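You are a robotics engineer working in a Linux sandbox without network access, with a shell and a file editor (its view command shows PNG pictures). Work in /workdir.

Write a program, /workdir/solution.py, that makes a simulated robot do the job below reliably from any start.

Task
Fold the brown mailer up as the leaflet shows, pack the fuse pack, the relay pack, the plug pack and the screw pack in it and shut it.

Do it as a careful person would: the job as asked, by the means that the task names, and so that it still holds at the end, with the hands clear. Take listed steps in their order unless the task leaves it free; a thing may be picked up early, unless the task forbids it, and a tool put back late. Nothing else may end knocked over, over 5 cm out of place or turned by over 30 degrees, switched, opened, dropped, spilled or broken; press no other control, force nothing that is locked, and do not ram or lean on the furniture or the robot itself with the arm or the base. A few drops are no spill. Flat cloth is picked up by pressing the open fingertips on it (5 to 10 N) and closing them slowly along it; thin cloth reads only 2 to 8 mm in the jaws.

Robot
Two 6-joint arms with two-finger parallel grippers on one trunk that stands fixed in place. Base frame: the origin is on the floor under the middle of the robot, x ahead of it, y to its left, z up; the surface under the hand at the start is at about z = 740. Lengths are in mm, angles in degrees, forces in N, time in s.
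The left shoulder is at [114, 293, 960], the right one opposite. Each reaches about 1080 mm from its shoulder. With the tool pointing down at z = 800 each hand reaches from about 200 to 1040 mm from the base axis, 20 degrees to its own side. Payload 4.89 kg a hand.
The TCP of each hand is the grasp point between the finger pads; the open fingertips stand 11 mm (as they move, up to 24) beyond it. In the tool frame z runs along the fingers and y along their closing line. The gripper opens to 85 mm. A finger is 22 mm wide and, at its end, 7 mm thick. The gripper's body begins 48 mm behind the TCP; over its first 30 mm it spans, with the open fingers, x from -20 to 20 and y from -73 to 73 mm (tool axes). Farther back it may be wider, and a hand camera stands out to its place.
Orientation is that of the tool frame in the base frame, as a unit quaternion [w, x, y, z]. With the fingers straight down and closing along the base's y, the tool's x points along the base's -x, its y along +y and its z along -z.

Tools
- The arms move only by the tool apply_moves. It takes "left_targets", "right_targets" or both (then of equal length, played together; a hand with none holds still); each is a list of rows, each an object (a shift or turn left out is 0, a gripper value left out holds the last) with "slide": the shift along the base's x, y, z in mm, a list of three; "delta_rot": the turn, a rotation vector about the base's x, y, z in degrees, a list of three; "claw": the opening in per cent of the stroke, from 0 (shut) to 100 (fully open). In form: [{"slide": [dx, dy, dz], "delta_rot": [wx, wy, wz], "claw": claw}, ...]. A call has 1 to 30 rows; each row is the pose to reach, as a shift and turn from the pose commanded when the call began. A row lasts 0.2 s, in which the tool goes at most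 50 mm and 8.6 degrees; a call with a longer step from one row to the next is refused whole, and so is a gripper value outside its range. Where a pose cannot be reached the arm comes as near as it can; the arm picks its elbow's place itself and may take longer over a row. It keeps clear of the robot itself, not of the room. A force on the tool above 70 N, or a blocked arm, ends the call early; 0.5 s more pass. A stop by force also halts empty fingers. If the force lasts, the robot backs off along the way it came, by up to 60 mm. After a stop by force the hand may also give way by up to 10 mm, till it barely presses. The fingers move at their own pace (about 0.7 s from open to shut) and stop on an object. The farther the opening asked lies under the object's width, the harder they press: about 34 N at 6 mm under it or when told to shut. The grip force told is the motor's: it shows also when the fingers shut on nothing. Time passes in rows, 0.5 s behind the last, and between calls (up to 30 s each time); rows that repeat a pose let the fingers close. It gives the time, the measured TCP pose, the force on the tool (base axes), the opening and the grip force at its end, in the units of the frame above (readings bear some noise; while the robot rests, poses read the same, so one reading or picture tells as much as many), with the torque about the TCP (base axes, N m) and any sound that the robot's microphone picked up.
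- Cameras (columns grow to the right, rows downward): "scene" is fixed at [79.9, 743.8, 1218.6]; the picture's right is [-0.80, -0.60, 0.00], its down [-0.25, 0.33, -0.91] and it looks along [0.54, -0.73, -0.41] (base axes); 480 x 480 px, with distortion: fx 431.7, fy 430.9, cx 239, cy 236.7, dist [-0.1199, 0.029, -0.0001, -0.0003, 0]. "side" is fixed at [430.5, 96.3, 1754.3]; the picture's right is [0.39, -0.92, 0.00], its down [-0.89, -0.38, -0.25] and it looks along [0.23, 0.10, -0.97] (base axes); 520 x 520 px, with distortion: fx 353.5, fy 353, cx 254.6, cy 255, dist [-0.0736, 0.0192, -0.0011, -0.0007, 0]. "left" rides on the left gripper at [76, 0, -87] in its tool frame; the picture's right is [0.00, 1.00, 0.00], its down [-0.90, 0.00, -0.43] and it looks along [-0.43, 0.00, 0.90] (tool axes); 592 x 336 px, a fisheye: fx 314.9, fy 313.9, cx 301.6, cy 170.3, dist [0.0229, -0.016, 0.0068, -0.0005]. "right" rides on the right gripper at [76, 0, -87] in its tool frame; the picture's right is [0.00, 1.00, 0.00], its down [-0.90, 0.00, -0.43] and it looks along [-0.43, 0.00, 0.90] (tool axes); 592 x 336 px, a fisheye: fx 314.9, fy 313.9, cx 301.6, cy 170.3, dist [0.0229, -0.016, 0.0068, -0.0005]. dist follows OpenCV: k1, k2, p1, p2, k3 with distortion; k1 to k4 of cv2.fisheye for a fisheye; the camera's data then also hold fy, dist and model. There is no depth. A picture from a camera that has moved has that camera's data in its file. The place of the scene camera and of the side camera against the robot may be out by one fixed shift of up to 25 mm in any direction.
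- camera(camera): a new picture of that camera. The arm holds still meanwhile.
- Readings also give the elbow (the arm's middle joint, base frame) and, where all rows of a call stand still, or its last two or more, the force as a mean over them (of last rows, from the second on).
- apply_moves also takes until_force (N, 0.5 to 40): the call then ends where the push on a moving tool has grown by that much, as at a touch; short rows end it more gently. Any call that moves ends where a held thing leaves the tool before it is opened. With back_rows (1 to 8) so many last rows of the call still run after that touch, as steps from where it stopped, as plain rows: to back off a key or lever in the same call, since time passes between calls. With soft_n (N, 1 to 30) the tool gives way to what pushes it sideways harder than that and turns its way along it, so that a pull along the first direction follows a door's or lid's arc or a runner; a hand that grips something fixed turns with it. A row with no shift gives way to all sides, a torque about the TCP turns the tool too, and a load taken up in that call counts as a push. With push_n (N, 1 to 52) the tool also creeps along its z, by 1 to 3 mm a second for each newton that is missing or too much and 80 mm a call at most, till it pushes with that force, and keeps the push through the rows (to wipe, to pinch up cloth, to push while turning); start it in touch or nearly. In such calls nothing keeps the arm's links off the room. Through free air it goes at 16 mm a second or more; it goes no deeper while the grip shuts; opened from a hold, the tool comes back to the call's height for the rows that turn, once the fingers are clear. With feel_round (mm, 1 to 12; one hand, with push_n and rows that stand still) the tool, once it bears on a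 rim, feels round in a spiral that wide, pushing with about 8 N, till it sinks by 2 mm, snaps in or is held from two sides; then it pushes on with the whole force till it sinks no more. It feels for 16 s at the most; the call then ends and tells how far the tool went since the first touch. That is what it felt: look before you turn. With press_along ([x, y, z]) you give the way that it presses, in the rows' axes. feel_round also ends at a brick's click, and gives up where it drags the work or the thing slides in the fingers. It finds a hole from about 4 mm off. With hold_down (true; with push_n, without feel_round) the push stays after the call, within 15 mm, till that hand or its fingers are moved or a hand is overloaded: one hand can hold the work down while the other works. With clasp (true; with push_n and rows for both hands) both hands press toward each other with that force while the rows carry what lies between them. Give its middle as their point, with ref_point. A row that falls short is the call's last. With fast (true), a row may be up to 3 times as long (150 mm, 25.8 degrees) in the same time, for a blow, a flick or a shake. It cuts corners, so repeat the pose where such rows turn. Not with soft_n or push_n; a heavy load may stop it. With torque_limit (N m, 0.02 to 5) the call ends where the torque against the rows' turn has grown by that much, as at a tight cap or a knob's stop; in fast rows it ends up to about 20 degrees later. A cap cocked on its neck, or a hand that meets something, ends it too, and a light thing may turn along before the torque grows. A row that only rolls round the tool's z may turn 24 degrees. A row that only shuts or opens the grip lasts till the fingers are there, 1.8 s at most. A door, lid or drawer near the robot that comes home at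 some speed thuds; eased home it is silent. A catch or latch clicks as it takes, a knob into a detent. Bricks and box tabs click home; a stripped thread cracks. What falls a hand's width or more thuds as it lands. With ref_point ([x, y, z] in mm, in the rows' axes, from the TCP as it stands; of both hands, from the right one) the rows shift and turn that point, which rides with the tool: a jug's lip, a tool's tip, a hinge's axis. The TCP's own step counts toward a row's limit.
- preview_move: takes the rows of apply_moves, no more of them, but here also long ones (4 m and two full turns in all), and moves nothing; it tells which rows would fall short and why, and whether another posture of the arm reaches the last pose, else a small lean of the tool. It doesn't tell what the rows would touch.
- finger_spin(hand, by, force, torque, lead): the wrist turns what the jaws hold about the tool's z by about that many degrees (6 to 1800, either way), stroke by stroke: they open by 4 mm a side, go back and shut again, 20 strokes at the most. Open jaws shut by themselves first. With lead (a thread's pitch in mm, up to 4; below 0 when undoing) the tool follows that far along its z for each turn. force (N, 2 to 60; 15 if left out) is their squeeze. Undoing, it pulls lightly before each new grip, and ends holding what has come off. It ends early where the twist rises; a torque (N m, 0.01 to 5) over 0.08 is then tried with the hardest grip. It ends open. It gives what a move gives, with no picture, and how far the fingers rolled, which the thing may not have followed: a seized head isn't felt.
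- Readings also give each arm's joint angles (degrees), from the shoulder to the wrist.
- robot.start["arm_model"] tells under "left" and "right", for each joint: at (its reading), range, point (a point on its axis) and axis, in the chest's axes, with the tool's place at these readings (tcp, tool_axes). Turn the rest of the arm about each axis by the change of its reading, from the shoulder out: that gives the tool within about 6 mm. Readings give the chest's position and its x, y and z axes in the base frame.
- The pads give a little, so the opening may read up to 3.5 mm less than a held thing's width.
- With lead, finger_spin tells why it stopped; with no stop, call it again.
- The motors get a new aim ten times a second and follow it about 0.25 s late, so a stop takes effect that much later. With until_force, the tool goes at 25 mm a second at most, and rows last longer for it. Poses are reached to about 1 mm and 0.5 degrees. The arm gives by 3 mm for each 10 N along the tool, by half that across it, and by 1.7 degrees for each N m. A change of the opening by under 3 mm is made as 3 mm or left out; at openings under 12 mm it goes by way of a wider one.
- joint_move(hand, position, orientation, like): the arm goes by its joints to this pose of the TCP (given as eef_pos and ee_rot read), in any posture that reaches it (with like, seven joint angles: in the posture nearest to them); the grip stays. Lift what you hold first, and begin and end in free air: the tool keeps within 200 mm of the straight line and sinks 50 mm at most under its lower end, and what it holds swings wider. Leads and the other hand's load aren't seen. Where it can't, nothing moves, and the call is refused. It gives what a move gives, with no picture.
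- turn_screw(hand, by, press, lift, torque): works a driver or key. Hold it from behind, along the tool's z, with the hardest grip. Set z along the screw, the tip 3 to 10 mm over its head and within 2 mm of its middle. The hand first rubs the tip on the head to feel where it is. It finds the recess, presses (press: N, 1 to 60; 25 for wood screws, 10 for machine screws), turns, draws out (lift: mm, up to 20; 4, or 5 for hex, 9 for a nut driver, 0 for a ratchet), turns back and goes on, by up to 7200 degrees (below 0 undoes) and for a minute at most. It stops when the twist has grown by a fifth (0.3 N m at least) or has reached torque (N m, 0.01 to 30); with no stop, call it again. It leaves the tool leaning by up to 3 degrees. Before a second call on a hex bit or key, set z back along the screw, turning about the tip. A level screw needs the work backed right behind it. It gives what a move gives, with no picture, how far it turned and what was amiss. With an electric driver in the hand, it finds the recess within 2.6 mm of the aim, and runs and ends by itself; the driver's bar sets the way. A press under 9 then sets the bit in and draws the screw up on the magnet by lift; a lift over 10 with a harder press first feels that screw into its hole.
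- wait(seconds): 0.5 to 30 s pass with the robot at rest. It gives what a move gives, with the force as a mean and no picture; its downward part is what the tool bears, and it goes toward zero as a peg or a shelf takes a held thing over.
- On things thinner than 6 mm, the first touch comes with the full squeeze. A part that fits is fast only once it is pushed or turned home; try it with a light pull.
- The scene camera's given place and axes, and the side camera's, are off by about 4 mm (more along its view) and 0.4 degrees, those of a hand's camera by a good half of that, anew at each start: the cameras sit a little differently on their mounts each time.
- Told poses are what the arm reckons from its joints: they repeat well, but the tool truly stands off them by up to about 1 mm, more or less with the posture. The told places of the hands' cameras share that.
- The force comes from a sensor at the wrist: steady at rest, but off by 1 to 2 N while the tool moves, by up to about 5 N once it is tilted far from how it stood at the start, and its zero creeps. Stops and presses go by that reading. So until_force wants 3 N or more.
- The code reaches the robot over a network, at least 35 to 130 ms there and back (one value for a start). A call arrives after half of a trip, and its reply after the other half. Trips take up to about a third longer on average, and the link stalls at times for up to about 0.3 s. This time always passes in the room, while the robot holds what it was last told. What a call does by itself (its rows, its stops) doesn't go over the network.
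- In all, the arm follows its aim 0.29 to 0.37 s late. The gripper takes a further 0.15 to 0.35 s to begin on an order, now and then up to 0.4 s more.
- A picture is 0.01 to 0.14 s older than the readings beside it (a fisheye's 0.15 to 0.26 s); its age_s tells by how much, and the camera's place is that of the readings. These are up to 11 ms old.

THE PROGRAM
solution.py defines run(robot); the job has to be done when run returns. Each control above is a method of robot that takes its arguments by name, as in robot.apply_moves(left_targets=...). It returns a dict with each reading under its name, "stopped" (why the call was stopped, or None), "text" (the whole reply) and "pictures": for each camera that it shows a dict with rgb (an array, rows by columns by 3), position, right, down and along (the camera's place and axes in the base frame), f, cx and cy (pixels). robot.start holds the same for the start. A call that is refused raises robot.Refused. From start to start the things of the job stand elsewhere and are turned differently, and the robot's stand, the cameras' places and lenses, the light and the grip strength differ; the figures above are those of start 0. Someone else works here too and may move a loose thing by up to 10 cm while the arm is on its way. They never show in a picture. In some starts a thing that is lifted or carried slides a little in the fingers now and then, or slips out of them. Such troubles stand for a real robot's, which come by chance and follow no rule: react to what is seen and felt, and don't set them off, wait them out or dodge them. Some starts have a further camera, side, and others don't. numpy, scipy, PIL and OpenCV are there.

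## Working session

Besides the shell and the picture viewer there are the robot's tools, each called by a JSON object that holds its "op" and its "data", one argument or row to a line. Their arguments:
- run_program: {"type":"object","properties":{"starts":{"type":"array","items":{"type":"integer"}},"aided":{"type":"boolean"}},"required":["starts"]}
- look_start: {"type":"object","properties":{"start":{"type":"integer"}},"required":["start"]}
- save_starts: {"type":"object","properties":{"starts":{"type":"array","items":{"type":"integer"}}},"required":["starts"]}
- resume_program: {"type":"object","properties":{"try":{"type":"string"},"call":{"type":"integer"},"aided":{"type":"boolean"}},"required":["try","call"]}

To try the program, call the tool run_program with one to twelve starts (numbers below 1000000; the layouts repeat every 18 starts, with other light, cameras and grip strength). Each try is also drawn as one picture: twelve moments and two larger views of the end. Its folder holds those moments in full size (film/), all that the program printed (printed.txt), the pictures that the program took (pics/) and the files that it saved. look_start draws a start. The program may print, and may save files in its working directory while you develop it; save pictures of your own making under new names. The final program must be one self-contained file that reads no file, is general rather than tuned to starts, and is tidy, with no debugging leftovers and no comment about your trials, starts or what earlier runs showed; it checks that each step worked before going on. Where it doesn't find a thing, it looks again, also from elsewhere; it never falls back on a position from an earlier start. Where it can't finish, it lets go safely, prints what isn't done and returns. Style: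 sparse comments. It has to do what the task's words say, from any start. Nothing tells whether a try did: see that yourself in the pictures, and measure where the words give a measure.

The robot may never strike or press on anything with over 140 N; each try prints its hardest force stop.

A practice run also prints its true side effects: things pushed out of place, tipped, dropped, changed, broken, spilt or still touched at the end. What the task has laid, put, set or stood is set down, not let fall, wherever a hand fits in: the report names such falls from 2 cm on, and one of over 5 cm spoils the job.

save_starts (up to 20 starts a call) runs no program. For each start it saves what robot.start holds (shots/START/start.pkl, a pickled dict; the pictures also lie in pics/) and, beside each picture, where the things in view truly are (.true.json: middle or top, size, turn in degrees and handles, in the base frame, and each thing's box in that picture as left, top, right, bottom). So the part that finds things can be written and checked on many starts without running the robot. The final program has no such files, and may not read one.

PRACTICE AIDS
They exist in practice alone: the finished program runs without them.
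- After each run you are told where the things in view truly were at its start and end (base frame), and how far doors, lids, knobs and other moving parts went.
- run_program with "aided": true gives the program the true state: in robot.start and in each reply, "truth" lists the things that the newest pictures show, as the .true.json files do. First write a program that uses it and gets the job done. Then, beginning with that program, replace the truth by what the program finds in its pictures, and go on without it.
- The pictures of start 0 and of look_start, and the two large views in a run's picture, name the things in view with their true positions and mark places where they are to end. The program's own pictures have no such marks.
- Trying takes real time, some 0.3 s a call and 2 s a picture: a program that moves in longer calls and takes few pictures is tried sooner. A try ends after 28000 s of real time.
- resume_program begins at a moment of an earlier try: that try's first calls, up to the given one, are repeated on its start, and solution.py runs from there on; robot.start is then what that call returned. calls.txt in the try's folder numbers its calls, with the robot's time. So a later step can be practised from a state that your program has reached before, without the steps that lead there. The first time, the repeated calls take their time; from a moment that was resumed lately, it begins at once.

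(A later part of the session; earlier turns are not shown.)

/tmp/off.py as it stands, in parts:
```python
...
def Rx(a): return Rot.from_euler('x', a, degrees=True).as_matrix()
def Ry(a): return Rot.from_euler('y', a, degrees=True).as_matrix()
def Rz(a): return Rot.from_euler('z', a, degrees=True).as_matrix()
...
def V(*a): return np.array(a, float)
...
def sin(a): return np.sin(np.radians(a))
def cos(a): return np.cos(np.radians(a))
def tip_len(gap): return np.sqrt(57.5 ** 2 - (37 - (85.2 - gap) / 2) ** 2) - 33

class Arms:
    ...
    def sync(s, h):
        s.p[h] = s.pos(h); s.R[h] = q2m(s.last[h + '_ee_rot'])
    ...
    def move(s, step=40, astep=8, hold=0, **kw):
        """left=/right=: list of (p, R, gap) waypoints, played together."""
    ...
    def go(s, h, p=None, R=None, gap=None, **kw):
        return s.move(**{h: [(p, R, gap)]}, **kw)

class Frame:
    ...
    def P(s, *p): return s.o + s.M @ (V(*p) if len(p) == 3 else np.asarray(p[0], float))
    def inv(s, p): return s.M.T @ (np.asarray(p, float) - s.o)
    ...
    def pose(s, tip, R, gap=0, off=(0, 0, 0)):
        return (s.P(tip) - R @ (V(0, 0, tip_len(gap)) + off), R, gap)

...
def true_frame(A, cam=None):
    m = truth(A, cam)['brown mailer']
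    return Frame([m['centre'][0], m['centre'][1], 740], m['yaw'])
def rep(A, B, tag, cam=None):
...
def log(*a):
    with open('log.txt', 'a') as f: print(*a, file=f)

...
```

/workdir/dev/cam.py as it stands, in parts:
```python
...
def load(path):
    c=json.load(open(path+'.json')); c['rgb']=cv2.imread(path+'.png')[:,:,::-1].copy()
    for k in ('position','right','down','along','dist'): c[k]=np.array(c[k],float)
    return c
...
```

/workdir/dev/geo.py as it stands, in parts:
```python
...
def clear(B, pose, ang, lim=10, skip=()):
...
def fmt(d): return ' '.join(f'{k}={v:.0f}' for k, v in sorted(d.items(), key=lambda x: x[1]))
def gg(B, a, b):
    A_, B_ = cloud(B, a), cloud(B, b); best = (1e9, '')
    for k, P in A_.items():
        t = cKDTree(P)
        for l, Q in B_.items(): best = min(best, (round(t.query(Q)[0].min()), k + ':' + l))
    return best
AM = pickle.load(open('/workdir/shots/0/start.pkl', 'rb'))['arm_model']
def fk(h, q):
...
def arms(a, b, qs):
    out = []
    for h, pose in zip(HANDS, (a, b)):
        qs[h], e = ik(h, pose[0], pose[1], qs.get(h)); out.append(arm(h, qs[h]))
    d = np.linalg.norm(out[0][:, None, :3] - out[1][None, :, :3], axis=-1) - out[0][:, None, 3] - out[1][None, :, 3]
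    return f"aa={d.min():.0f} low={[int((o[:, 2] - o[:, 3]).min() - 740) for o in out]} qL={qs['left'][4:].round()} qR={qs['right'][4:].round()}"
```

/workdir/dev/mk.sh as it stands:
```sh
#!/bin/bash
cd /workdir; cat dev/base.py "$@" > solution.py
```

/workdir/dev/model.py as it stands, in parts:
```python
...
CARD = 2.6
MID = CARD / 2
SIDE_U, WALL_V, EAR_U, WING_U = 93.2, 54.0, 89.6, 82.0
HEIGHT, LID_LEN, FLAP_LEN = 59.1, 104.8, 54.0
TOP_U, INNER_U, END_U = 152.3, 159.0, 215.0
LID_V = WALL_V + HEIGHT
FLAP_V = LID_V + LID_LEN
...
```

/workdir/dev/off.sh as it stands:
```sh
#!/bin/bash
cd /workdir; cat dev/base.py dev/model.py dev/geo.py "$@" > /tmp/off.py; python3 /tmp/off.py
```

View /workdir/dev/a.png

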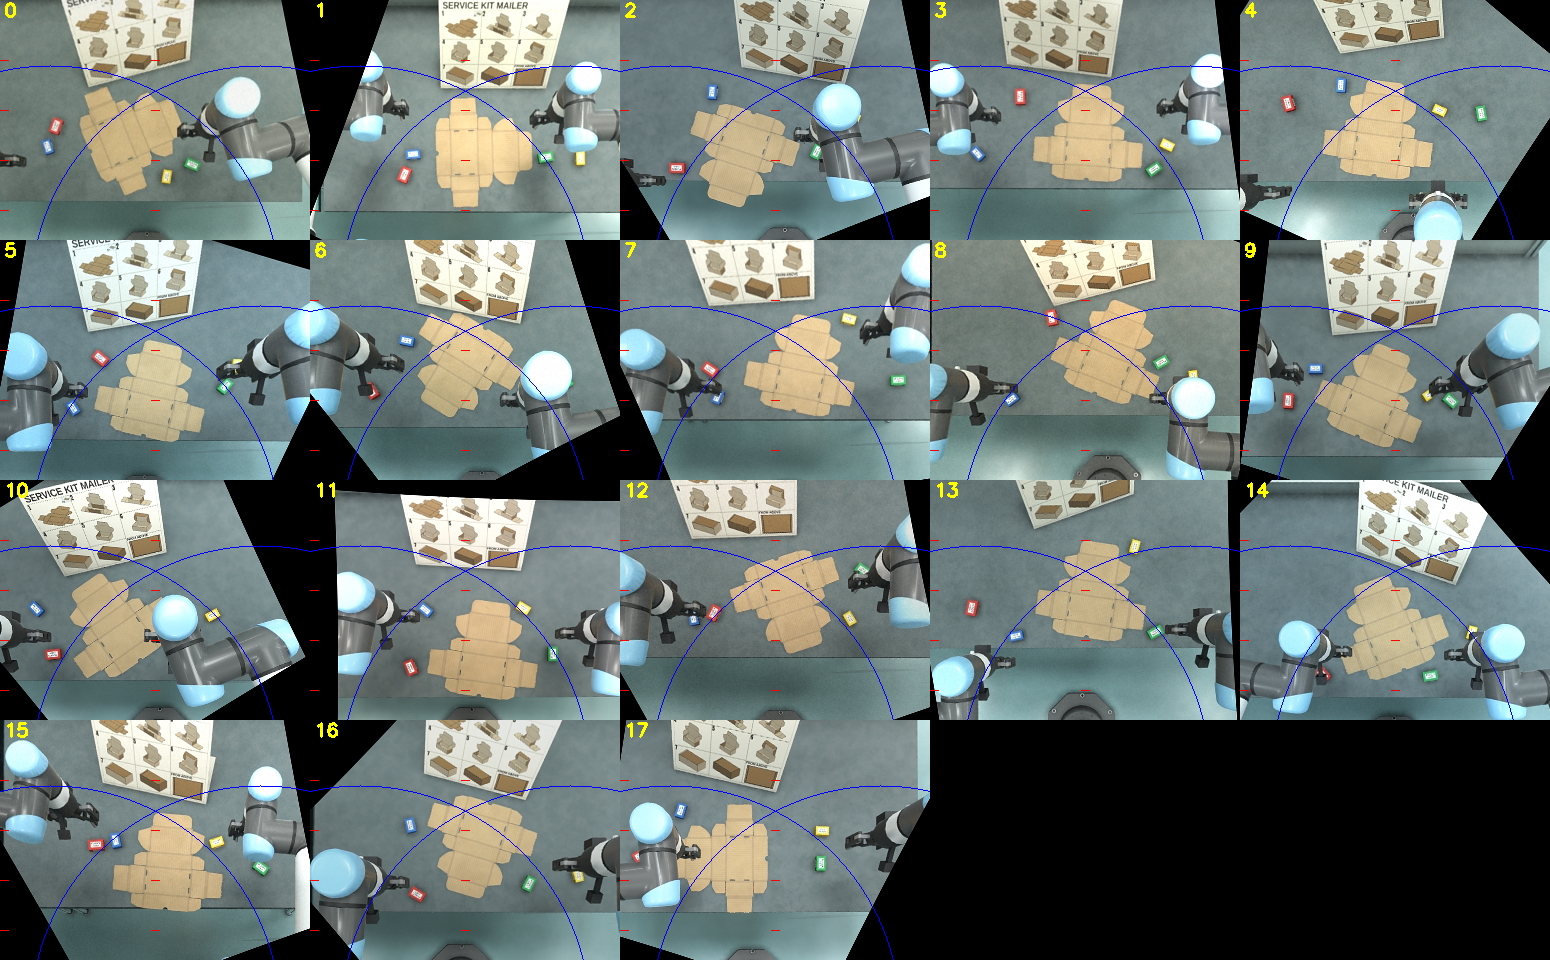

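```bash
cd /workdir; cat > dev/paths.py <<'E'

# Hand poses in the blank's frame. UPRIGHT: fingers down, closing along u, camera toward the front wall.
UPRIGHT = np.array([[0, -1, 0], [-1, 0, 0], [0, 0, -1.]])
UP = V(0, 0, 1)
HAND = {-1: 'left', 1: 'right'}

def lean(side=0, front=0, turn=0):
    return Rx(front) @ Ry(side) @ Rz(turn) @ UPRIGHT

def corners(gap, fingers=(-1, 1)):
    """Fingertip corners in the tool frame, from the middle of the tips."""
    h = gap / 2
    return np.array([(x * w, f * y, z) for f in fingers for x in (-1, 1) for w, y, z in ((11, h, 0), (11, h + 6.5, 0), (10, h + 12, -6))])

def against(point, normal, R, gap=0):
    """Where the middle of the tips is when they touch a plane from the side of its normal."""
    return np.asarray(point, float) - normal * (corners(gap) @ R.T @ normal).min()

def at(B, tip, R, gap=0):
    return B.pose(tip, B.M @ R, gap)

def back_off(pose, by):
    return (pose[0] - pose[1][:, 2] * by, pose[1], pose[2])

def shifted(pose, by):
    return (pose[0] + by, pose[1], pose[2])

def press_pose(B, u, v, R, gap=0, z=CARD):
    return at(B, against((u, v, z), UP, R, gap), R, gap)

def back_wall_pose(B, a, u=64, r=45):
    R = lean(52, np.interp(a, [35, 100, 160], [-66, -8, -8]))
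    n = V(0, sin(a), -cos(a))
    c = V(u, WALL_V + r * cos(a), MID + r * sin(a)) + MID * n
    k = corners(0) @ R.T
    k = k[k @ n < (k @ n).min() + 3].mean(0)
    return at(B, against(c - k + n * (k @ n), n, R), R)

def front_wall_pose(B, a, u=-28):
    R = lean(8)
    if a <= 90:
        tip = V(u, -WALL_V - 58 * cos(a) - MID * sin(a), MID + 58 * sin(a) - 13)
    else:
        tip = V(u, -WALL_V - 46 * cos(a) - MID * sin(a), MID + 46 * sin(a) - MID * cos(a) + 1)
    return at(B, tip - V(0, 11, 0), R)

def ear_pose(B, s, w, a, r=38):
    R = lean(45 * s)
    n = V(s * sin(a), w * cos(a), 0)
    c = V(s * (EAR_U + r * cos(a)), w * (WALL_V - r * sin(a)), 10.5) + MID * n
    c += V(4.6 * s, 11 * w * np.clip(3 * cos(a), -1, 1), 0) @ (np.eye(3) - np.outer(n, n))
    return at(B, against(c, n, R), R)

def roll_pose(B, s, outer, bend, r=42):
    """The inner finger on the side's last panel, the outer finger behind the outer wall."""
    way = lambda a: V(s * cos(a), 0, sin(a))
    a = outer + bend
    n = V(s * sin(a), 0, -cos(a))
    c = V(s * SIDE_U, 0, MID) + HEIGHT * way(outer) + (INNER_U - TOP_U) * way(outer + bend / 2) + r * way(a) + MID * n
    tilt = np.interp(a, [40, 100, 180, 235], [58, 22, 18, 0])
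    R = lean(s * tilt)
    k = corners(0, (s,)) @ R.T
    k = k[k @ n < (k @ n).min() + 1.5].mean(0)
    pad = c - k
    pad += n * ((c - pad) @ n - (corners(0, (s,)) @ R.T @ n).min())
    gap = 50 if bend < 90 else min(50, (SIDE_U + MID + .7 - s * pad[0]) / cos(tilt))
    return at(B, pad - s * R[:, 1] * gap / 2, R, gap)
E
cat > dev/o2.py <<'E'
def chk(tag, B, w, hold, ang, qs, s=1, lim=9):
    L, R = (hold, w) if s > 0 else (w, hold)
    c = {k: v for k, v in clear(B, w, ang, lim).items()}
    ch = {k: v for k, v in clear(B, hold, ang, lim).items() if not k.startswith(('pad', 'back'))}
    print(tag, B.inv(w[0] + w[1][:, 2] * tip_len(w[2])), f'g{w[2]:.0f}', fmt(c), '| H', fmt(ch), gg(B, hold, w)[0], arms(L, R, qs))
B = Frame([600, -40, 740], -90)
H = press_pose(B, -180, 0, lean(-20, 0, -90), 60); qs = {}
for a in (38, 46, 60, 80, 100, 120, 140, 157):
    e = -max(0, (a - 138) * 3.2)
    chk(f'back{a}', B, back_wall_pose(B, a), H, dict(front=42, back=max(a, 46), bearL=e, bearR=e), qs)
for a in (42, 90, 130, 157):
    e = -max(0, (a - 138) * 3.2)
    chk(f'front{a}', B, front_wall_pose(B, a), H, dict(front=a, back=86, fearL=e, fearR=e, bearL=-30, bearR=-30), qs)
H = press_pose(B, -15, -5, lean(-14, 4))
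for w, n in ((1, 'bearR'), (-1, 'fearR')):
    for a in (-50, -30, 0, 45, 90, 110, 130, 153):
        ang = dict(front=86, back=86, bearL=82, fearL=82, fearR=-30, bearR=82); ang[n] = max(a, -30)
        chk(f'{n}{a}', B, ear_pose(B, 1, w, a), H, ang, qs)
H = press_pose(B, -25, -5, lean(-14, 4))
for o, b in ((40, 0), (60, 5), (90, 15), (90, 45), (90, 70), (90, 90), (90, 120), (90, 150), (90, 180)):
    ang = dict(front=88, back=88, bearL=82, fearL=82, fearR=90, bearR=90, outerR=o, topR=b / 2, innerR=b / 2)
    chk(f'roll{o},{b}', B, roll_pose(B, 1, o, b), H, ang, qs)
E
dev/off.sh dev/paths.py dev/o2.py
```

```text
back38 [61.6 96.7 18.1] g0 link-:wingR=5 link-:bearR=6 pad-:back=6 back-:back=6 link-:table=7 pad+:back=7 link+:wingR=9 | H  236 aa=445 low=[152, 32] qL=[148.  70. -84.] qR=[55. 40. -1.]
back46 [61.6 93.9 23.7] g0 link+:wingR=0 link-:bearR=0 link-:wingR=0 pad-:back=0 back-:back=1 pad+:back=1 body:wingR=2 back-:bearR=3 pad-:lid=4 pad+:lid=4 back+:back=4 pad-:bearR=4 pad-:wingR=4 pad+:wingR=4 link+:lid=4 back+:lid=5 back-:wingR=6 back-:lid=6 back+:wingR=7 link-:back=7 | H  235 aa=437 low=[152, 51] qL=[148.  70. -84.] qR=[65. 40. -2.]
back60 [61.6 87.2 32.4] g0 link+:wingR=0 link-:bearR=0 link-:wingR=0 pad-:back=0 back-:back=1 pad+:back=1 body:wingR=3 back-:bearR=4 pad+:lid=4 pad-:lid=4 back+:back=4 pad-:bearR=5 link+:lid=5 pad-:wingR=5 pad+:wingR=5 back+:lid=5 back-:wingR=6 back-:lid=6 link-:back=7 back+:wingR=8 | H  234 aa=423 low=[152, 81] qL=[148.  70. -84.] qR=[81. 39. -2.]
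back80 [61.6 74.6 41.5] g0 link-:bearR=0 link-:wingR=0 pad-:back=0 link+:wingR=1 back-:back=1 pad+:back=1 back-:bearR=4 back+:back=5 body:wingR=5 pad+:lid=5 pad-:lid=5 pad-:bearR=5 link+:lid=5 pad-:wingR=6 pad+:wingR=6 back+:lid=6 back-:lid=7 back-:wingR=7 link-:back=8 back+:wingR=9 | H  233 aa=406 low=[152, 112] qL=[148.  70. -84.] qR=[106.  39.  -3.]
back100 [60.  59.5 47.2] g0 pad-:back=0 link-:bearR=0 link-:wingR=0 back-:back=1 pad+:back=2 link+:wingR=2 back-:bearR=5 link+:lid=5 pad+:lid=5 pad-:lid=5 back+:back=5 pad-:wingR=6 body:wingR=6 back+:lid=6 back-:lid=6 pad-:bearR=7 pad+:wingR=7 back-:wingR=7 link-:back=8 | H  230 aa=392 low=[152, 129] qL=[148.  70. -84.] qR=[132.  38.  -4.]
back120 [55.9 44.  44.9] g0 pad-:back=0 back-:back=0 pad+:back=3 link-:bearR=3 cam:wingR=3 link-:wingR=6 pad+:lid=8 pad-:lid=8 | H  225 aa=386 low=[152, 127] qL=[148.  70. -84.] qR=[134.  38.  -3.]
back140 [55.9 31.5 35.2] g0 back-:back=0 pad-:back=0 link-:bearR=3 pad+:back=4 | H  224 aa=385 low=[152, 117] qL=[148.  70. -84.] qR=[136.  38.  -3.]
back157 [55.9 24.3 24.2] g0 back-:back=0 link-:bearR=0 pad-:back=0 body:bearR=5 pad+:back=5 back-:bearR=5 | H  222 aa=385 low=[152, 106] qL=[148.  70. -84.] qR=[138.  38.  -3.]
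front42 [ -28.  -109.    27.1] g0 pad+:front=0 pad-:front=0 back+:front=0 back-:front=0 | H  127 aa=189 low=[152, 188] qL=[148.  70. -84.] qR=[145.  83.  27.]
front90 [-28.  -66.3  46.3] g0 pad+:front=0 pad-:front=0 back+:front=1 back-:front=1 | H  119 aa=178 low=[152, 207] qL=[148.  70. -84.] qR=[140.  83.  25.]
front130 [-28.  -36.4  38.4] g0 pad-:front=0 pad+:front=1 back-:front=4 back+:front=6 | H  111 aa=171 low=[152, 199] qL=[148.  70. -84.] qR=[138.  83.  24.]
front157 [-28.  -23.2  21.5] g0 pad-:front=0 pad+:front=1 back-:front=5 back+:front=8 | H  111 aa=166 low=[152, 182] qL=[148.  70. -84.] qR=[139.  83.  24.]
bearR-50 [108.  103.1  10.5] g0 link+:bearR=2 link-:bearR=7 | H  133 aa=259 low=[161, 113] qL=[149.  79.  25.] qR=[139.  45.  -6.]
bearR-30 [122.6  91.9  10.5] g0 pad+:bearR=0 back+:bearR=0 pad-:bearR=0 back-:bearR=1 | H  137 aa=269 low=[161, 113] qL=[149.  79.  25.] qR=[138.  45.  -8.]
bearR0 [132.2  66.3  10.5] g0 pad+:bearR=0 back+:bearR=0 pad-:bearR=0 back-:bearR=2 pad-:outerR=3 back-:outerR=4 pad+:outerR=8 back-:topR=9 | H  133 aa=271 low=[161, 113] qL=[149.  79.  25.] qR=[140.  45. -10.]
bearR45 [122.   39.   10.5] g0 pad+:bearR=0 back+:bearR=0 pad-:bearR=3 pad-:outerR=3 back-:outerR=4 pad+:outerR=8 | H  114 aa=255 low=[161, 113] qL=[149.  79.  25.] qR=[143.  45.  -9.]
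bearR90 [95.5 16.  10.5] g0 pad+:bearR=0 back+:bearR=0 pad-:outerR=3 back-:outerR=4 pad-:bearR=5 pad-:floor=7 pad+:outerR=8 pad+:floor=8 | H  85 aa=226 low=[161, 113] qL=[149.  79.  25.] qR=[148.  45.  -6.]
bearR110 [82.4  6.8 10.5] g0 pad+:bearR=0 back+:bearR=1 pad-:floor=3 back-:outerR=4 back-:floor=4 pad-:bearR=5 pad-:outerR=7 pad+:floor=8 | H  72 aa=212 low=[161, 113] qL=[149.  79.  25.] qR=[150.  45.  -4.]
bearR130 [70.8 13.1 10.5] g0 pad+:bearR=1 back+:bearR=2 pad-:floor=3 back-:floor=4 pad-:bearR=4 pad+:floor=8 | H  60 aa=201 low=[161, 113] qL=[149.  79.  25.] qR=[151.  45.  -2.]
bearR153 [60.9 24.6 10.5] g0 pad+:bearR=1 back+:bearR=2 pad-:bearR=3 pad-:floor=3 back-:floor=4 body:wingR=7 link+:bearR=7 back-:bearR=7 pad+:floor=8 | H  52 aa=193 low=[161, 113] qL=[149.  79.  25.] qR=[151.  45.  -0.]
fearR-50 [ 108.  -103.1   10.5] g0 link+:fearR=2 link-:fearR=7 | H  118 aa=247 low=[161, 113] qL=[149.  79.  25.] qR=[157.  45.  -9.]
fearR-30 [122.6 -91.9  10.5] g0 pad+:fearR=0 back+:fearR=0 pad-:fearR=0 back-:fearR=1 | H  125 aa=259 low=[161, 113] qL=[149.  79.  25.] qR=[154.  46. -12.]
fearR0 [132.2 -66.3  10.5] g0 pad+:fearR=0 back+:fearR=0 pad-:fearR=0 back-:fearR=2 pad-:outerR=3 back-:outerR=4 pad+:outerR=8 back-:topR=9 | H  125 aa=263 low=[161, 113] qL=[149.  79.  25.] qR=[151.  46. -13.]
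fearR45 [122.  -39.   10.5] g0 pad+:fearR=0 back+:fearR=0 pad-:fearR=3 pad-:outerR=3 back-:outerR=4 pad+:outerR=8 | H  111 aa=251 low=[161, 113] qL=[149.  79.  25.] qR=[150.  45. -10.]
fearR90 [ 95.5 -16.   10.5] g0 pad+:fearR=0 back+:fearR=0 pad-:outerR=3 back-:outerR=4 pad-:fearR=5 pad-:floor=7 pad+:outerR=8 pad+:floor=8 | H  85 aa=224 low=[161, 113] qL=[149.  79.  25.] qR=[151.  45.  -6.]
fearR110 [82.4 -6.8 10.5] g0 pad+:fearR=0 back+:fearR=1 pad-:bearR=1 pad+:bearR=2 back-:bearR=2 link+:bearR=3 pad-:floor=3 back+:bearR=4 back-:outerR=4 back-:floor=4 pad-:fearR=5 pad-:outerR=7 pad+:floor=8 | H  72 aa=211 low=[161, 113] qL=[149.  79.  25.] qR=[152.  45.  -4.]
fearR130 [ 70.8 -13.1  10.5] g0 pad+:fearR=1 link+:bearR=1 back+:fearR=2 pad-:floor=3 back-:floor=4 pad-:fearR=4 link-:bearR=4 pad+:floor=8 pad-:bearR=8 back-:bearR=9 pad+:bearR=9 | H  60 aa=200 low=[161, 113] qL=[149.  79.  25.] qR=[154.  45.  -2.]
fearR153 [ 60.9 -24.6  10.5] g0 pad+:fearR=1 back+:fearR=2 pad-:fearR=3 pad-:floor=3 back-:floor=4 link+:fearR=7 back-:fearR=7 pad+:floor=8 | H  50 aa=190 low=[161, 113] qL=[149.  79.  25.] qR=[156.  45.  -1.]
roll40,0 [191.1  -0.   35. ] g50 back+:innerR=0 pad+:innerR=5 | H link+:fearL=6 165 aa=357 low=[161, 99] qL=[149.  79.  24.] qR=[125.  36. -31.]
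roll60,5 [167.7  -0.   66.3] g50 back+:innerR=0 pad+:innerR=3 | H link+:fearL=6 130 aa=296 low=[161, 171] qL=[149.  79.  24.] qR=[135.  48. -15.]
roll90,15 [113.8  -0.   92.6] g50 back+:innerR=0 pad+:innerR=1 | H link+:fearL=6 68 aa=189 low=[161, 238] qL=[149.  79.  24.] qR=[136.  68.   4.]
roll90,45 [91.4 -0.  86.3] g50 pad+:innerR=0 back+:innerR=3 | H link+:fearL=6 44 aa=162 low=[161, 233] qL=[149.  79.  24.] qR=[137.  70.   7.]
roll90,70 [77.1 -0.  72.3] g50 pad+:innerR=0 back+:innerR=6 pad-:topR=7 pad-:outerR=7 | H link+:fearL=6 31 aa=141 low=[161, 221] qL=[149.  79.  24.] qR=[139.  71.   9.]
roll90,90 [70.2 -0.  58.7] g50 pad-:outerR=0 pad+:innerR=0 pad-:topR=3 pad-:bearR=4 pad-:fearR=4 back-:outerR=8 back+:innerR=8 | H link+:fearL=6 23 aa=128 low=[161, 208] qL=[149.  79.  24.] qR=[141.  72.  10.]
roll90,120 [72.8 -0.  40.7] g45 pad+:innerR=0 pad-:outerR=1 pad-:fearR=4 pad-:bearR=4 pad-:topR=5 back-:outerR=8 back+:innerR=9 | H link+:fearL=6 11 aa=96 low=[161, 199] qL=[149.  79.  24.] qR=[139.  82.  14.]
roll90,150 [79.9 -0.  26.4] g31 pad+:innerR=0 pad-:outerR=1 pad-:topR=2 pad-:bearR=5 pad-:fearR=5 link-:topR=7 link-:outerR=7 back-:outerR=7 pad-:innerR=8 back-:topR=8 back+:innerR=9 | H link+:fearL=6 6 aa=72 low=[161, 189] qL=[149.  79.  24.] qR=[136.  90.  17.]
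roll90,180 [90.2 -0.  18.4] g10 pad+:innerR=0 pad-:outerR=1 link+:innerR=2 link-:outerR=3 pad+:fearR=3 pad+:bearR=3 link+:topR=3 pad+:topR=3 pad-:topR=4 link-:topR=4 pad-:fearR=4 pad-:bearR=4 back+:innerR=6 pad+:outerR=7 back-:outerR=7 pad-:innerR=7 back+:topR=8 link+:outerR=9 back-:topR=9 | H link+:fearL=6 13 aa=81 low=[161, 181] qL=[149.  79.  24.] qR=[138.  90.  16.]
```

```bash
cd /workdir; python3 - <<'E'
s=open('dev/paths.py').read()
a=s.index('def back_wall_pose'); b=s.index('def roll_pose')
s=s[:a]+'''def scoop_pose(E, length, a, finger, yaw, roll, depth=0, gap=40, turn=0):
    """One finger's narrow side on the free edge of a panel that stands at angle a.
    E lies on the crease with y toward the floor; the edge meets the finger `depth` above its tip."""
    R = Rz(yaw) @ Ry(roll)
    x = finger * (gap / 2 + 6)
    if a <= 90:
        edge = V(x, -length * cos(a) - MID * sin(a), length * sin(a)) - R @ V(0, 0, depth)
    else:
        r = length - depth
        edge = V(x, -r * cos(a) - MID * sin(a), r * sin(a) - MID * cos(a) + MID * min(1, (a - 90) / 20))
    return at(E, edge - R @ V(x, 11, 0), R @ lean(turn=turn), gap)

def back_wall_pose(B, a, u=66, r=45):
    R = Rx(min(a - 90, 0)) @ Ry(50) @ Rx(np.interp(a, [90, 130], [-19, -8])) @ UPRIGHT
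    n = V(0, sin(a), -cos(a))
    c = V(u, WALL_V + r * cos(a), MID + r * sin(a)) + MID * n
    k = corners(0) @ R.T
    k = k[k @ n < (k @ n).min() + 3].mean(0)
    return at(B, against(c - k + n * (k @ n), n, R), R)

def ear_pose(B, s, w, a, r=29):
    R = lean(45 * s, np.interp(a, [60, 130], [0, 5]) if w > 0 else 0)
    n = V(s * sin(a), w * cos(a), 0)
    c = V(s * (EAR_U + r * cos(a)), w * (WALL_V - r * sin(a)), 11) + MID * n
    return at(B, against(c, n, R), R)

'''+s[b:]
s=s.replace("def roll_pose(B, s, outer, bend, r=42):","def roll_pose(B, s, outer, bend, r=42, v=8):").replace("c = V(s * SIDE_U, 0, MID)","c = V(s * SIDE_U, v, MID)")
open('dev/paths.py','w').write(s)
E
cat > dev/chk.py <<'E'
def chk(tag, B, w, hold, ang, qs, s=1, lim=8):
    L, R = (hold, w) if s > 0 else (w, hold)
    c = {k: v for k, v in clear(B, w, ang, lim).items() if not k.startswith(('pad', 'back')) or v < 2}
    ch = {k: v for k, v in clear(B, hold, ang, lim).items() if not (k.startswith(('pad', 'back')) and k.endswith('floor'))}
    print(tag, fmt(c), '| H', fmt(ch), gg(B, hold, w)[0], arms(L, R, qs))
E
cat > dev/o2.py <<'E'
B = Frame([600, -60, 740], -90)
H = press_pose(B, 0, -20, lean(-42, 28)); qs = {}
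E = Frame(B.P(0, WALL_V, 0), B.yaw + 180)
for a in (0, 90, 115, 127):
    chk(f'sb{a}', B, scoop_pose(E, 218, a, -1, 0, -10, 12, turn=180), H, dict(back=a), qs)
H = press_pose(B, -180, 0, lean(-20, 0, -90), 60)
for a in (55, 66, 80, 100, 120, 140, 157):
    e = -max(0, (a - 138) * 3.2)
    chk(f'back{a}', B, back_wall_pose(B, a), H, dict(back=max(a, 66), bearL=e, bearR=e), qs)
H = press_pose(B, -5, 22, lean(-25, 5)); E = Frame(B.P(0, -WALL_V, 0), B.yaw)
for a in (0, 45, 90, 130, 157):
    e = -max(0, (a - 138) * 3.2)
    chk(f'front{a}', B, scoop_pose(E, 59.1, a, 1, 4, np.interp(a, [30, 100], [7, 28]), 9), H, dict(front=a, back=86, fearL=e, fearR=e, bearL=-30, bearR=-30), qs)
H = press_pose(B, -28, -24, lean(-10, 0))
for w, n in ((1, 'bearR'), (-1, 'fearR')):
    for a in (-55, 0, 90, 120, 153):
        ang = dict(front=86, back=86, bearL=82, fearL=82, fearR=-30, bearR=82); ang[n] = max(a, -30)
        chk(f'{n}{a}', B, ear_pose(B, 1, w, a), H, ang, qs)
for o, b in ((90, 90), (90, 120), (90, 150), (90, 180)):
    ang = dict(front=88, back=88, bearL=82, fearL=82, fearR=90, bearR=90, outerR=o, topR=b / 2, innerR=b / 2)
    chk(f'roll{o},{b}', B, roll_pose(B, 1, o, b), H, ang, qs)
E
dev/off.sh dev/paths.py dev/chk.py dev/o2.py
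```

```text
sb0 pad+:flap=0 pad-:flap=0 back-:flap=1 back+:flap=1 | H  209 aa=260 low=[65, 151] qL=[204.  60.  21.] qR=[110.  80.  12.]
sb90 pad-:flap=0 pad+:flap=0 back-:flap=1 | H  141 aa=268 low=[65, 369] qL=[204.  60.  21.] qR=[112.  80.  16.]
sb115 pad-:flap=0 | H  80 aa=224 low=[65, 351] qL=[204.  60.  21.] qR=[119.  81.  19.]
sb127 pad-:flap=0 | H body:lid=0 body:wingL=0 body:flap=3 55 aa=200 low=[65, 329] qL=[204.  60.  21.] qR=[124.  81.  20.]
back55 link-:table=7 | H pad+:innerL=0 pad-:innerL=0 back+:innerL=6 back-:innerL=6 233 aa=432 low=[152, 49] qL=[148.  70. -82.] qR=[ 53.  45. -23.]
back66 pad+:back=0 pad-:back=0 link+:wingR=5 link-:wingR=5 link-:bearR=7 | H pad+:innerL=0 pad-:innerL=0 back+:innerL=6 back-:innerL=6 233 aa=419 low=[152, 78] qL=[148.  70. -82.] qR=[ 68.  45. -23.]
back80 pad+:back=0 pad-:back=0 link+:wingR=5 link-:wingR=5 link-:bearR=7 | H pad+:innerL=0 pad-:innerL=0 back+:innerL=6 back-:innerL=6 232 aa=403 low=[152, 108] qL=[148.  70. -82.] qR=[ 87.  45. -24.]
back100 pad-:back=0 pad+:back=1 link-:wingR=7 | H pad+:innerL=0 pad-:innerL=0 back+:innerL=6 back-:innerL=6 230 aa=391 low=[152, 129] qL=[148.  70. -82.] qR=[107.  44. -22.]
back120 pad-:back=0 back-:back=2 | H pad+:innerL=0 pad-:innerL=0 back+:innerL=6 back-:innerL=6 228 aa=386 low=[152, 130] qL=[148.  70. -82.] qR=[119.  42. -17.]
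back140 pad-:back=0 back-:back=1 | H pad+:innerL=0 pad-:innerL=0 back+:innerL=6 back-:innerL=6 223 aa=381 low=[152, 124] qL=[148.  70. -82.] qR=[128.  41. -14.]
back157 pad-:back=0 link-:bearR=0 back-:back=0 body:bearR=6 | H pad+:innerL=0 pad-:innerL=0 back+:innerL=6 back-:innerL=6 222 aa=380 low=[152, 112] qL=[148.  70. -82.] qR=[130.  41. -14.]
front0 pad-:front=0 back-:front=1 | H  24 aa=89 low=[149, 154] qL=[155.  69.  24.] qR=[151.  83.  20.]
front45 pad-:front=0 back-:front=1 | H  12 aa=94 low=[149, 195] qL=[155.  69.  24.] qR=[146.  79.  17.]
front90 pad-:front=0 back-:front=1 | H  18 aa=112 low=[149, 204] qL=[155.  69.  24.] qR=[146.  65.  10.]
front130 pad-:front=0 back-:front=2 | H  11 aa=113 low=[149, 190] qL=[155.  69.  24.] qR=[146.  62.   7.]
front157 pad-:front=0 | H  2 aa=108 low=[149, 171] qL=[155.  69.  24.] qR=[147.  62.   7.]
bearR-55 link+:bearR=0 pad-:bearR=0 back-:bearR=0 link-:bearR=0 pad+:bearR=2 body:wingR=6 | H link+:fearL=5 124 aa=239 low=[163, 113] qL=[141.  81.  27.] qR=[140.  45.  -7.]
bearR0 pad+:bearR=0 back+:bearR=0 pad-:bearR=0 back-:bearR=0 link+:wingR=4 link+:bearR=4 | H link+:fearL=5 132 aa=258 low=[163, 113] qL=[141.  81.  27.] qR=[139.  46. -11.]
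bearR90 pad+:bearR=0 back+:bearR=0 | H link+:fearL=5 93 aa=226 low=[163, 113] qL=[141.  81.  27.] qR=[148.  45.  -8.]
bearR120 pad+:bearR=1 back+:bearR=2 | H link+:fearL=5 81 aa=214 low=[163, 113] qL=[141.  81.  27.] qR=[153.  45.  -7.]
bearR153 pad+:bearR=1 | H link+:fearL=5 69 aa=201 low=[163, 113] qL=[141.  81.  27.] qR=[155.  45.  -5.]
fearR-55 link+:fearR=0 pad-:fearR=0 back-:fearR=0 link-:fearR=0 pad+:fearR=2 | H link+:fearL=5 96 aa=226 low=[163, 113] qL=[141.  81.  27.] qR=[155.  45. -10.]
fearR0 pad+:fearR=0 back+:fearR=0 pad-:fearR=0 back-:fearR=0 link+:fearR=4 | H link+:fearL=5 115 aa=249 low=[163, 113] qL=[141.  81.  27.] qR=[150.  46. -14.]
fearR90 pad+:fearR=0 back+:fearR=0 | H link+:fearL=5 91 aa=223 low=[163, 113] qL=[141.  81.  27.] qR=[149.  45.  -9.]
fearR120 pad+:fearR=0 back+:fearR=2 | H link+:fearL=5 80 aa=212 low=[163, 113] qL=[141.  81.  27.] qR=[151.  45.  -7.]
fearR153 pad+:fearR=1 link+:fearR=7 link+:front=7 | H link+:fearL=5 65 aa=198 low=[163, 113] qL=[141.  81.  27.] qR=[153.  45.  -5.]
roll90,90 pad-:outerR=0 pad+:innerR=0 | H link+:fearL=5 24 aa=118 low=[163, 208] qL=[141.  81.  27.] qR=[140.  72.   8.]
roll90,120 pad+:innerR=0 pad-:outerR=1 | H link+:fearL=5 10 aa=86 low=[163, 199] qL=[141.  81.  27.] qR=[138.  82.  12.]
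roll90,150 pad+:innerR=0 pad-:outerR=1 pad-:topR=2 link-:topR=7 link-:outerR=7 | H link+:fearL=5 9 aa=63 low=[163, 189] qL=[141.  81.  27.] qR=[137.  90.  14.]
roll90,180 pad+:innerR=0 pad-:outerR=1 link+:innerR=2 link-:outerR=3 link+:topR=3 link-:topR=4 link+:bearR=7 | H link+:fearL=5 14 aa=72 low=[163, 181] qL=[141.  81.  27.] qR=[138.  90.  14.]
```

```bash
cd /workdir; python3 - <<'E'
s=open('dev/paths.py').read()
s=s.replace("depth=0, gap=40, turn=0):","depth=0, gap=40, turn=0, x=None):")
s=s.replace("""    x = finger * (gap / 2 + 6)
    if a <= 90:""","""    side = finger * (gap / 2 + 6)
    x = side if x is None else x
    if a <= 90:""").replace("edge - R @ V(x, 11, 0)","edge - R @ V(side, 11, 0)")
s=s.replace("    R = lean(45 * s, np.interp(a, [60, 130], [0, 5]) if w > 0 else 0)","    R = Rz(s * w * np.interp(a, [-55, 15], [35, 0])) @ lean(45 * s, np.interp(a, [60, 130], [0, 5]) if w > 0 else 0)")
open('dev/paths.py','w').write(s)
import pickle
print(pickle.load(open('shots/0/start.pkl','rb'))['arm_model']['left']['range'],pickle.load(open('shots/0/start.pkl','rb'))['arm_model']['right']['range'])
E
cat > dev/fold.py <<'E'

PRESS = 6.0

def steps(a, b, most):
    return np.linspace(a, b, int(np.ceil(abs(b - a) / most)) + 1)

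class Folder:
    def __init__(s, robot):
        s.A = Arms(robot)
        s.B = None

    def note(s, tag, cam=None):
        rep(s.A, s.B, tag, cam)

    def above(s, pose, z):
        return shifted(pose, V(0, 0, max(0, s.B.o[2] + z - pose[0][2])))

    def hold(s, pose):
        """Waypoints that bring a hand down on the card and load it."""
        return [shifted(pose, UP * 25), shifted(pose, UP * 4), shifted(pose, -UP * PRESS)]

    def touch(s, h, way, reach):
        A = s.A
        A.go(h, A.p[h] + way * reach, until_force=5, step=2.5)
        return bool(A.last['stopped'])

    def scoop(s, h, E, length, turn=0, gap=40, lead=-1, roll=8):
        """Lift a free edge with one finger's corner until the other finger gets below it."""
        A = s.A
        first = scoop_pose(E, length, 0, lead, 5 * lead, 0, gap=gap, turn=turn)
        inward = E.M[:, 1]
        A.move(**{h: [shifted(first, UP * 4 - inward * 6)]}, hold=1)
        s.touch(h, -UP, 7)
        floor = A.p[h][2] - first[0][2]
        s.note(f'table {floor:.1f}')
        A.go(h, A.p[h] + inward * 11 + UP * .3, until_force=5, step=2.5)
        off = A.p[h] - first[0]
        s.note(f'edge {E.M.T @ off}')
        E = Frame(E.o + inward * (off @ inward) + UP * max(floor, -1.2), E.yaw)
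        depth = (gap + 12) * sin(roll)
        a = np.degrees(np.arcsin(depth / length))
        pose = lambda k, finger, yaw, d=0: scoop_pose(E, length - 2, a * k, finger, yaw * lead, -roll * k * lead, d, gap, turn)
        A.move(**{h: [pose(0, lead, 5)] * 2 + [pose(k, lead, 5) for k in (.25, .5, .75, 1)] + [pose(1, lead, 2.5), pose(1, lead, 0), pose(1, -lead, -2, depth), pose(1, -lead, -4, depth)]})
        s.note('scooped')
        return E, a, depth

    def back_wall(s):
        A, B = s.A, s.B
        E = Frame(B.P(0, WALL_V, 0), B.yaw + 180)
        length = FLAP_V + FLAP_LEN - WALL_V
        grip = press_pose(B, 0, -20, lean(-35, 30))
        start = shifted(scoop_pose(E, length, 0, 1, 5, 0, turn=180), -E.M[:, 1] * 6)
        A.move(left=[s.above(grip, 120)] + s.hold(grip), right=[s.above(start, 120), s.above(start, 50)])
        s.note('held', 'side')
        E, a0, depth = s.scoop('right', E, length, turn=180, lead=1, roll=14)
        pose = lambda a: scoop_pose(E, length - np.interp(a, [6, 15, 30, 60], [2, 1.5, .5, 1]), a, -1, -4, -14, depth, turn=180)
        for a, b in ((a0, 10), (10, 20), (20, 30), (30, 45), (45, 90), (90, 128)):
            A.move(right=[pose(t) for t in steps(a, b, 3 if b < 50 else 7)[1:]])
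            s.note(f'up{b}')
        A.move(right=[pose(t) for t in steps(128, 58, 10)[1:]])
        s.note('eased', 'side')
E
cat > dev/e2.py <<'E'
def run(robot):
    J = Folder(robot); A = J.A; J.B = B = true_frame(A, 'side')
    p = lambda B, z=CARD: press_pose(B, 0, 0, lean(), 80, z)
    A.move(left=[p(B, 100), p(B, 8), p(B, -.5)], right=[(A.p['right'] + V(0, -60, 0), None, 40)], hold=1)
    J.note('pressed')
    B1 = Frame(B.o, B.yaw + 30)
    A.move(left=[p(B1, -.5)], astep=5, hold=1)
    J.note('turned')
    B2 = Frame([565, 10, 740], -90)
    A.move(left=[p(B2, -.5)], astep=5, step=15, hold=1)
    J.note('slid')
    A.move(left=[p(B2, 100)])
    J.B = true_frame(A, 'side'); log(J.B.o, J.B.yaw)
    J.back_wall()
E
dev/mk.sh dev/model.py dev/paths.py dev/fold.py dev/e2.py
```

```text
[[-170.0, 170.0], [-95.0, 112.0], [0.0, 0.0], [2.0, 164.0], [-66.0, 273.0], [-170.0, 170.0], [-175.0, 175.0]] [[-170.0, 170.0], [-95.0, 112.0], [0.0, 0.0], [2.0, 164.0], [-66.0, 273.0], [-170.0, 170.0], [-175.0, 175.0]]
```

{"op": "run_program", "data": {
  "starts": [3],
  "aided": true
}}

```text
start 3: the program ran to its end; ended at 34 s after 20 calls; force stops 0; side effects: sk box is still touched; picture: runs/013_start3/film.png
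truly, at the start (base frame, mm): brown mailer middle [625.0, -15.0, 741.0], turned -94.0 degrees; fuse pack middle [843.0, 255.0, 748.0], turned -179.0 degrees; brown mailer inside top [629.0, -15.0, 743.0], turned -94.0 degrees; relay pack middle [616.0, 426.0, 748.0], turned -138.0 degrees; plug pack middle [555.0, -277.0, 748.0], turned 125.0 degrees; screw pack middle [650.0, -330.0, 748.0], turned -116.0 degrees; brown mailer right inner wall middle [613.0, -203.0, 741.0], turned to 0.0 degrees (shut 90.0, open 0.0); brown mailer right wall top middle [615.0, -170.0, 741.0], turned to 0.0 degrees (shut 90.0, open 0.0); brown mailer right back ear middle [700.0, -133.0, 741.0], turned to 0.0 degrees (shut 90.0, open 0.0); brown mailer right outer wall middle [617.0, -138.0, 741.0], turned to -0.0 degrees (shut 90.0, open 0.0); brown mailer left inner wall middle [637.0, 173.0, 741.0], turned to 0.0 degrees (shut 90.0, open 0.0); brown mailer right lid wing middle [784.0, -129.0, 741.0], turned to 0.0 degrees (shut 90.0, open 0.0); brown mailer left wall top middle [635.0, 141.0, 741.0], turned to 0.0 degrees (shut 90.0, open 0.0); brown mailer right front ear middle [536.0, -123.0, 741.0], turned to -0.0 degrees (shut 90.0, open 0.0); brown mailer left outer wall middle [633.0, 108.0, 741.0], turned to -0.0 degrees (shut 90.0, open 0.0); brown mailer left front ear middle [550.0, 104.0, 741.0], turned to -0.0 degrees (shut 90.0, open 0.0)
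truly, at the end (base frame, mm): brown mailer middle [577.0, -8.0, 741.0], turned -103.0 degrees; fuse pack middle [843.0, 255.0, 748.0], turned -179.0 degrees; brown mailer inside top [580.0, -8.0, 743.0], turned -103.0 degrees; relay pack middle [616.0, 426.0, 748.0], turned -138.0 degrees; plug pack middle [555.0, -277.0, 748.0], turned 125.0 degrees; screw pack middle [650.0, -330.0, 748.0], turned -116.0 degrees; brown mailer front wall middle [495.0, 11.0, 742.0], turned to 1.1 degrees (shut 90.0, open 0.0); brown mailer back wall middle [658.0, -26.0, 741.0], turned to -0.0 degrees (shut 90.0, open 0.0); brown mailer left outer wall middle [604.0, 112.0, 742.0], turned to 0.3 degrees (shut 90.0, open 0.0); brown mailer left front ear middle [522.0, 121.0, 742.0], turned to 0.2 degrees (shut 90.0, open 0.0); brown mailer right outer wall middle [549.0, -127.0, 741.0], turned to 0.0 degrees (shut 90.0, open 0.0); brown mailer right front ear middle [471.0, -100.0, 742.0], turned to 0.0 degrees (shut 90.0, open 0.0); brown mailer left wall top middle [611.0, 145.0, 742.0], turned to 0.1 degrees (shut 90.0, open 0.0); brown mailer left back ear middle [682.0, 85.0, 742.0], turned to 0.2 degrees (shut 90.0, open 0.0); brown mailer right back ear middle [632.0, -136.0, 742.0], turned to 0.0 degrees (shut 90.0, open 0.0); brown mailer right wall top middle [542.0, -160.0, 742.0], turned to 0.0 degrees (shut 90.0, open 0.0)
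truly, parts that move: brown mailer right inner wall turns from 90 (shut) to 0 (open) degrees: 0 at the start, 0 to 0 on the way, 0 at the end; brown mailer right wall top turns from 90 (shut) to 0 (open) degrees: 0 at the start, 0 to 0 on the way, 0 at the end; brown mailer right back ear turns from 90 (shut) to 0 (open) degrees: 0 at the start, 0 to 0 on the way, 0 at the end; brown mailer right outer wall turns from 90 (shut) to 0 (open) degrees: -0 at the start, -0 to 0.1 on the way, 0 at the end; brown mailer left inner wall turns from 90 (shut) to 0 (open) degrees: 0 at the start, 0 to 0 on the way, 0 at the end; brown mailer right lid wing turns from 90 (shut) to 0 (open) degrees: 0 at the start, 0 to 0 on the way, 0 at the end; brown mailer left wall top turns from 90 (shut) to 0 (open) degrees: 0 at the start, 0 to 0.1 on the way, 0.1 at the end; brown mailer right front ear turns from 90 (shut) to 0 (open) degrees: -0 at the start, -0 to -0 on the way, 0 at the end
```

```bash
cd /workdir; dev/L
```

```text
/workdir/runs/013_start3
[2 4s] pressed  | box [0. 0. 1.] 0 t0 | l [0.3 0.6 2.8] F[-0.1 -0.6  6.1] g81 | r [331.5  68.  282. ] F[-0.2 -0.6  0.3] g40
[3 6s] turned  | box [ 0.1 -1.   1. ] 1 t0 | l [-0.   0.5  2.7] F[-0.2  0.4  6. ] g81 | r [331.5  68.  282. ] F[0.  0.  0.3] g40
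[4 8s] slid  | box [ -4.1 -42.4   1. ] -9 t0 | l [-20.  -60.    2.5] F[1.2 3.6 7.6] g79 | r [331.5  68.  281.9] F[-0.   0.2  0.4] g40
[583.  -8. 740.] -103.0
[8 14s] held  | box [0. 0. 1.] 0 t0 | l [ -0.1 -19.3   9.1] F[ 2.3 -0.1  6.3] g0 | r [ -1.4 290.9  27.6] F[-0.3 -0.3  0.4] g40
[10 17s] table -0.7  | box [0. 0. 1.] 0 t0 | l [ -0.  -19.6   9.8] F[ 2.5 -0.9  0.9] g0 | r [ -1.4 290.8  -0.7] F[ 0.  -0.2  0.7] g40 stopped in row 3 (right hand): touch; 
[11 18s] edge [ 0.3  5.4 -0.4]  | box [ 0.7 -2.9  1. ] 0 t0 | l [ -0.2 -20.    9.7] F[ 1.9 -2.3  1.3] g0 | r [ -1.5 280.5  -0.1] F[-0.1  2.5 -0.4] g40
[12 21s] scooped  | box [ 1.1 -4.9  1. ] 0 t0 | l [ -0.3 -19.9   9.7] F[ 1.6 -1.6  1.4] g0 | r [ -1.  277.9   5.9] F[ 0.4  0.9 -0.7] g40
[13 23s] up10 B=4 lid=4 | box [ 0.4 -6.1  1. ] 0 t0 | l [ -0.2 -20.    9.6] F[ 1.5 -1.8  1.8] g0 | r [ -1.  275.2  30.9] F[ 0.2  2.5 -0.2] g40
[14 24s] up20 B=9 lid=9 tuck=2 | box [ 0.6 -7.   2. ] 0 t0 | l [ -0.2 -20.2   9.8] F[ 1.7 -2.5  1.9] g0 | r [ -0.9 266.3  68. ] F[ 0.   2.6 -0.4] g40
[15 26s] up30 B=14 F=1 lid=14 tuck=5 | box [ 0.6 -7.   2. ] 0 t1 | l [ -0.2 -20.3  10. ] F[ 1.6 -2.6  2.6] g0 | r [ -0.5 251.9 102.7] F[0.5 4.  0.6] g40
[16 28s] up45 F=1 | box [ 0.6 -7.   1. ] 0 t0 | l [ -0.3 -19.8   9.7] F[ 1.7 -1.   2. ] g0 | r [ -1.3 216.3 147.1] F[-0.2  0.1 -0.6] g40
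[17 30s] up90 F=1 | box [ 1.3 -5.8  1. ] 0 t0 | l [ -0.3 -19.7   9.7] F[ 1.3 -0.8  2.1] g0 | r [ -1.6  63.3 210.2] F[0.  0.3 0. ] g40
[18 32s] up128 F=1 | box [ 1.3 -5.8  1. ] 0 t0 | l [ -0.3 -19.7   9.7] F[ 1.5 -0.4  1.9] g0 | r [  1.9 -63.4 168.7] F[-0.2  0.1  0.3] g40
[20 34s] eased F=1 | box [ 1.3 -5.8  1. ] 0 t0 | l [ -0.2 -19.7   9.7] F[ 2.3 -1.1  2. ] g0 | r [ -1.  178.  177.8] F[-0.6  0.2 -0.3] g40
```

```bash
cd /workdir; python3 - <<'E'
s=open('dev/fold.py').read()
a=s.index('    def hold(s, pose)'); b=s.index('    def touch')
s=s[:a]+'''    def down_to(s, pose):
        return [shifted(pose, UP * 25), shifted(pose, UP * 1)]

    def hold(s, h):
        s.A.go(h, push_n=24, hold_down=True, hold=3, press_along=[0, 0, -1])

    def let_go(s, h):
        s.A.sync(h)
        return (s.A.p[h] + UP * 25, None, None)

'''+s[b:]
a=s.index('    def back_wall')
s=s[:a]+'''    def break_back_crease(s):
        """Hold the back wall flat and lift the floor: the lid's crease then carries no load."""
        A, B = s.A, s.B
        E = Frame(B.P(0, WALL_V, 0), B.yaw)
        length = WALL_V + LID_V
        grip = press_pose(B, 0, 90, lean(-25, -28, -90))
        start = shifted(scoop_pose(E, length, 0, -1, -5, 0), -E.M[:, 1] * 6)
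        A.move(left=[s.above(grip, 120)] + s.down_to(grip), right=[s.above(start, 120), s.above(start, 50)])
        s.hold('left')
        s.note('held', 'side')
        E, a0, depth = s.scoop('right', E, length, roll=14)
        pose = lambda a: scoop_pose(E, length - np.interp(a, [6, 15, 30, 60], [2, 2, 2, 2]), a, 1, 4, 14, depth)
        for a, b in ((a0, 10), (10, 20), (20, 30), (30, 45), (45, 103)):
            A.move(right=[pose(t) for t in steps(a, b, 3 if b < 50 else 7)[1:]])
            s.note(f'up{b}')
        A.move(right=[pose(t) for t in steps(103, 45, 10)[1:]])
        s.note('eased', 'side')
        R = lean(-20, 0, -90)
        side = lambda a: at(B, against(V(-180, WALL_V - 54 * cos(a), CARD + 54 * sin(a)), V(0, sin(a), cos(a)), R, 60), R, 60)
        s.A.move(left=[s.let_go('left'), shifted(side(60), UP * 50 + B.M[:, 1] * 40)])
        s.note('free', 'side')
        A.move(left=[side(a) for a in steps(60, 0, 6)], right=[pose(max(a - 15, 2)) for a in steps(60, 0, 6)])
        s.note('rocked', 'side')
        A.go('right', A.p['right'] - B.M[:, 1] * 15 + UP * 5)
        s.hold('left')
        s.note('held', 'side')
'''
open('dev/fold.py','w').write(s)
E
cat > dev/e2.py <<'E'
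def run(robot):
    J = Folder(robot); A = J.A; J.B = B = true_frame(A, 'side')
    p = lambda B, s, z=CARD: press_pose(Frame(B.P(s * 95, 60, 0), -90), 0, 0, lean(15 * s), 0, z)
    A.move(left=[p(B, -1, 100), p(B, -1, 8), p(B, -1, -1.5)], right=[p(B, 1, 100), p(B, 1, 8), p(B, 1, -1.5)], hold=1)
    J.note('pressed')
    def drag(B0, B1):
        Bs = [Frame(B0.o + (B1.o - B0.o) * k, B0.yaw + (B1.yaw - B0.yaw) * k) for k in np.linspace(0, 1, 8)[1:]]
        A.move(left=[p(b, -1, -1.5) for b in Bs], right=[p(b, 1, -1.5) for b in Bs], hold=1)
    B1 = Frame(B.o, B.yaw + 30); drag(B, B1)
    J.note('turned')
    B2 = Frame([615, 20, 740], -90); drag(B1, B2)
    J.note('slid')
    A.move(left=[p(B2, -1, 100)], right=[p(B2, 1, 100)])
    J.B = true_frame(A, 'side'); log(J.B.o, J.B.yaw)
    J.break_back_crease()
E
dev/mk.sh dev/model.py dev/paths.py dev/fold.py dev/e2.py
```

```text
(no output)
```

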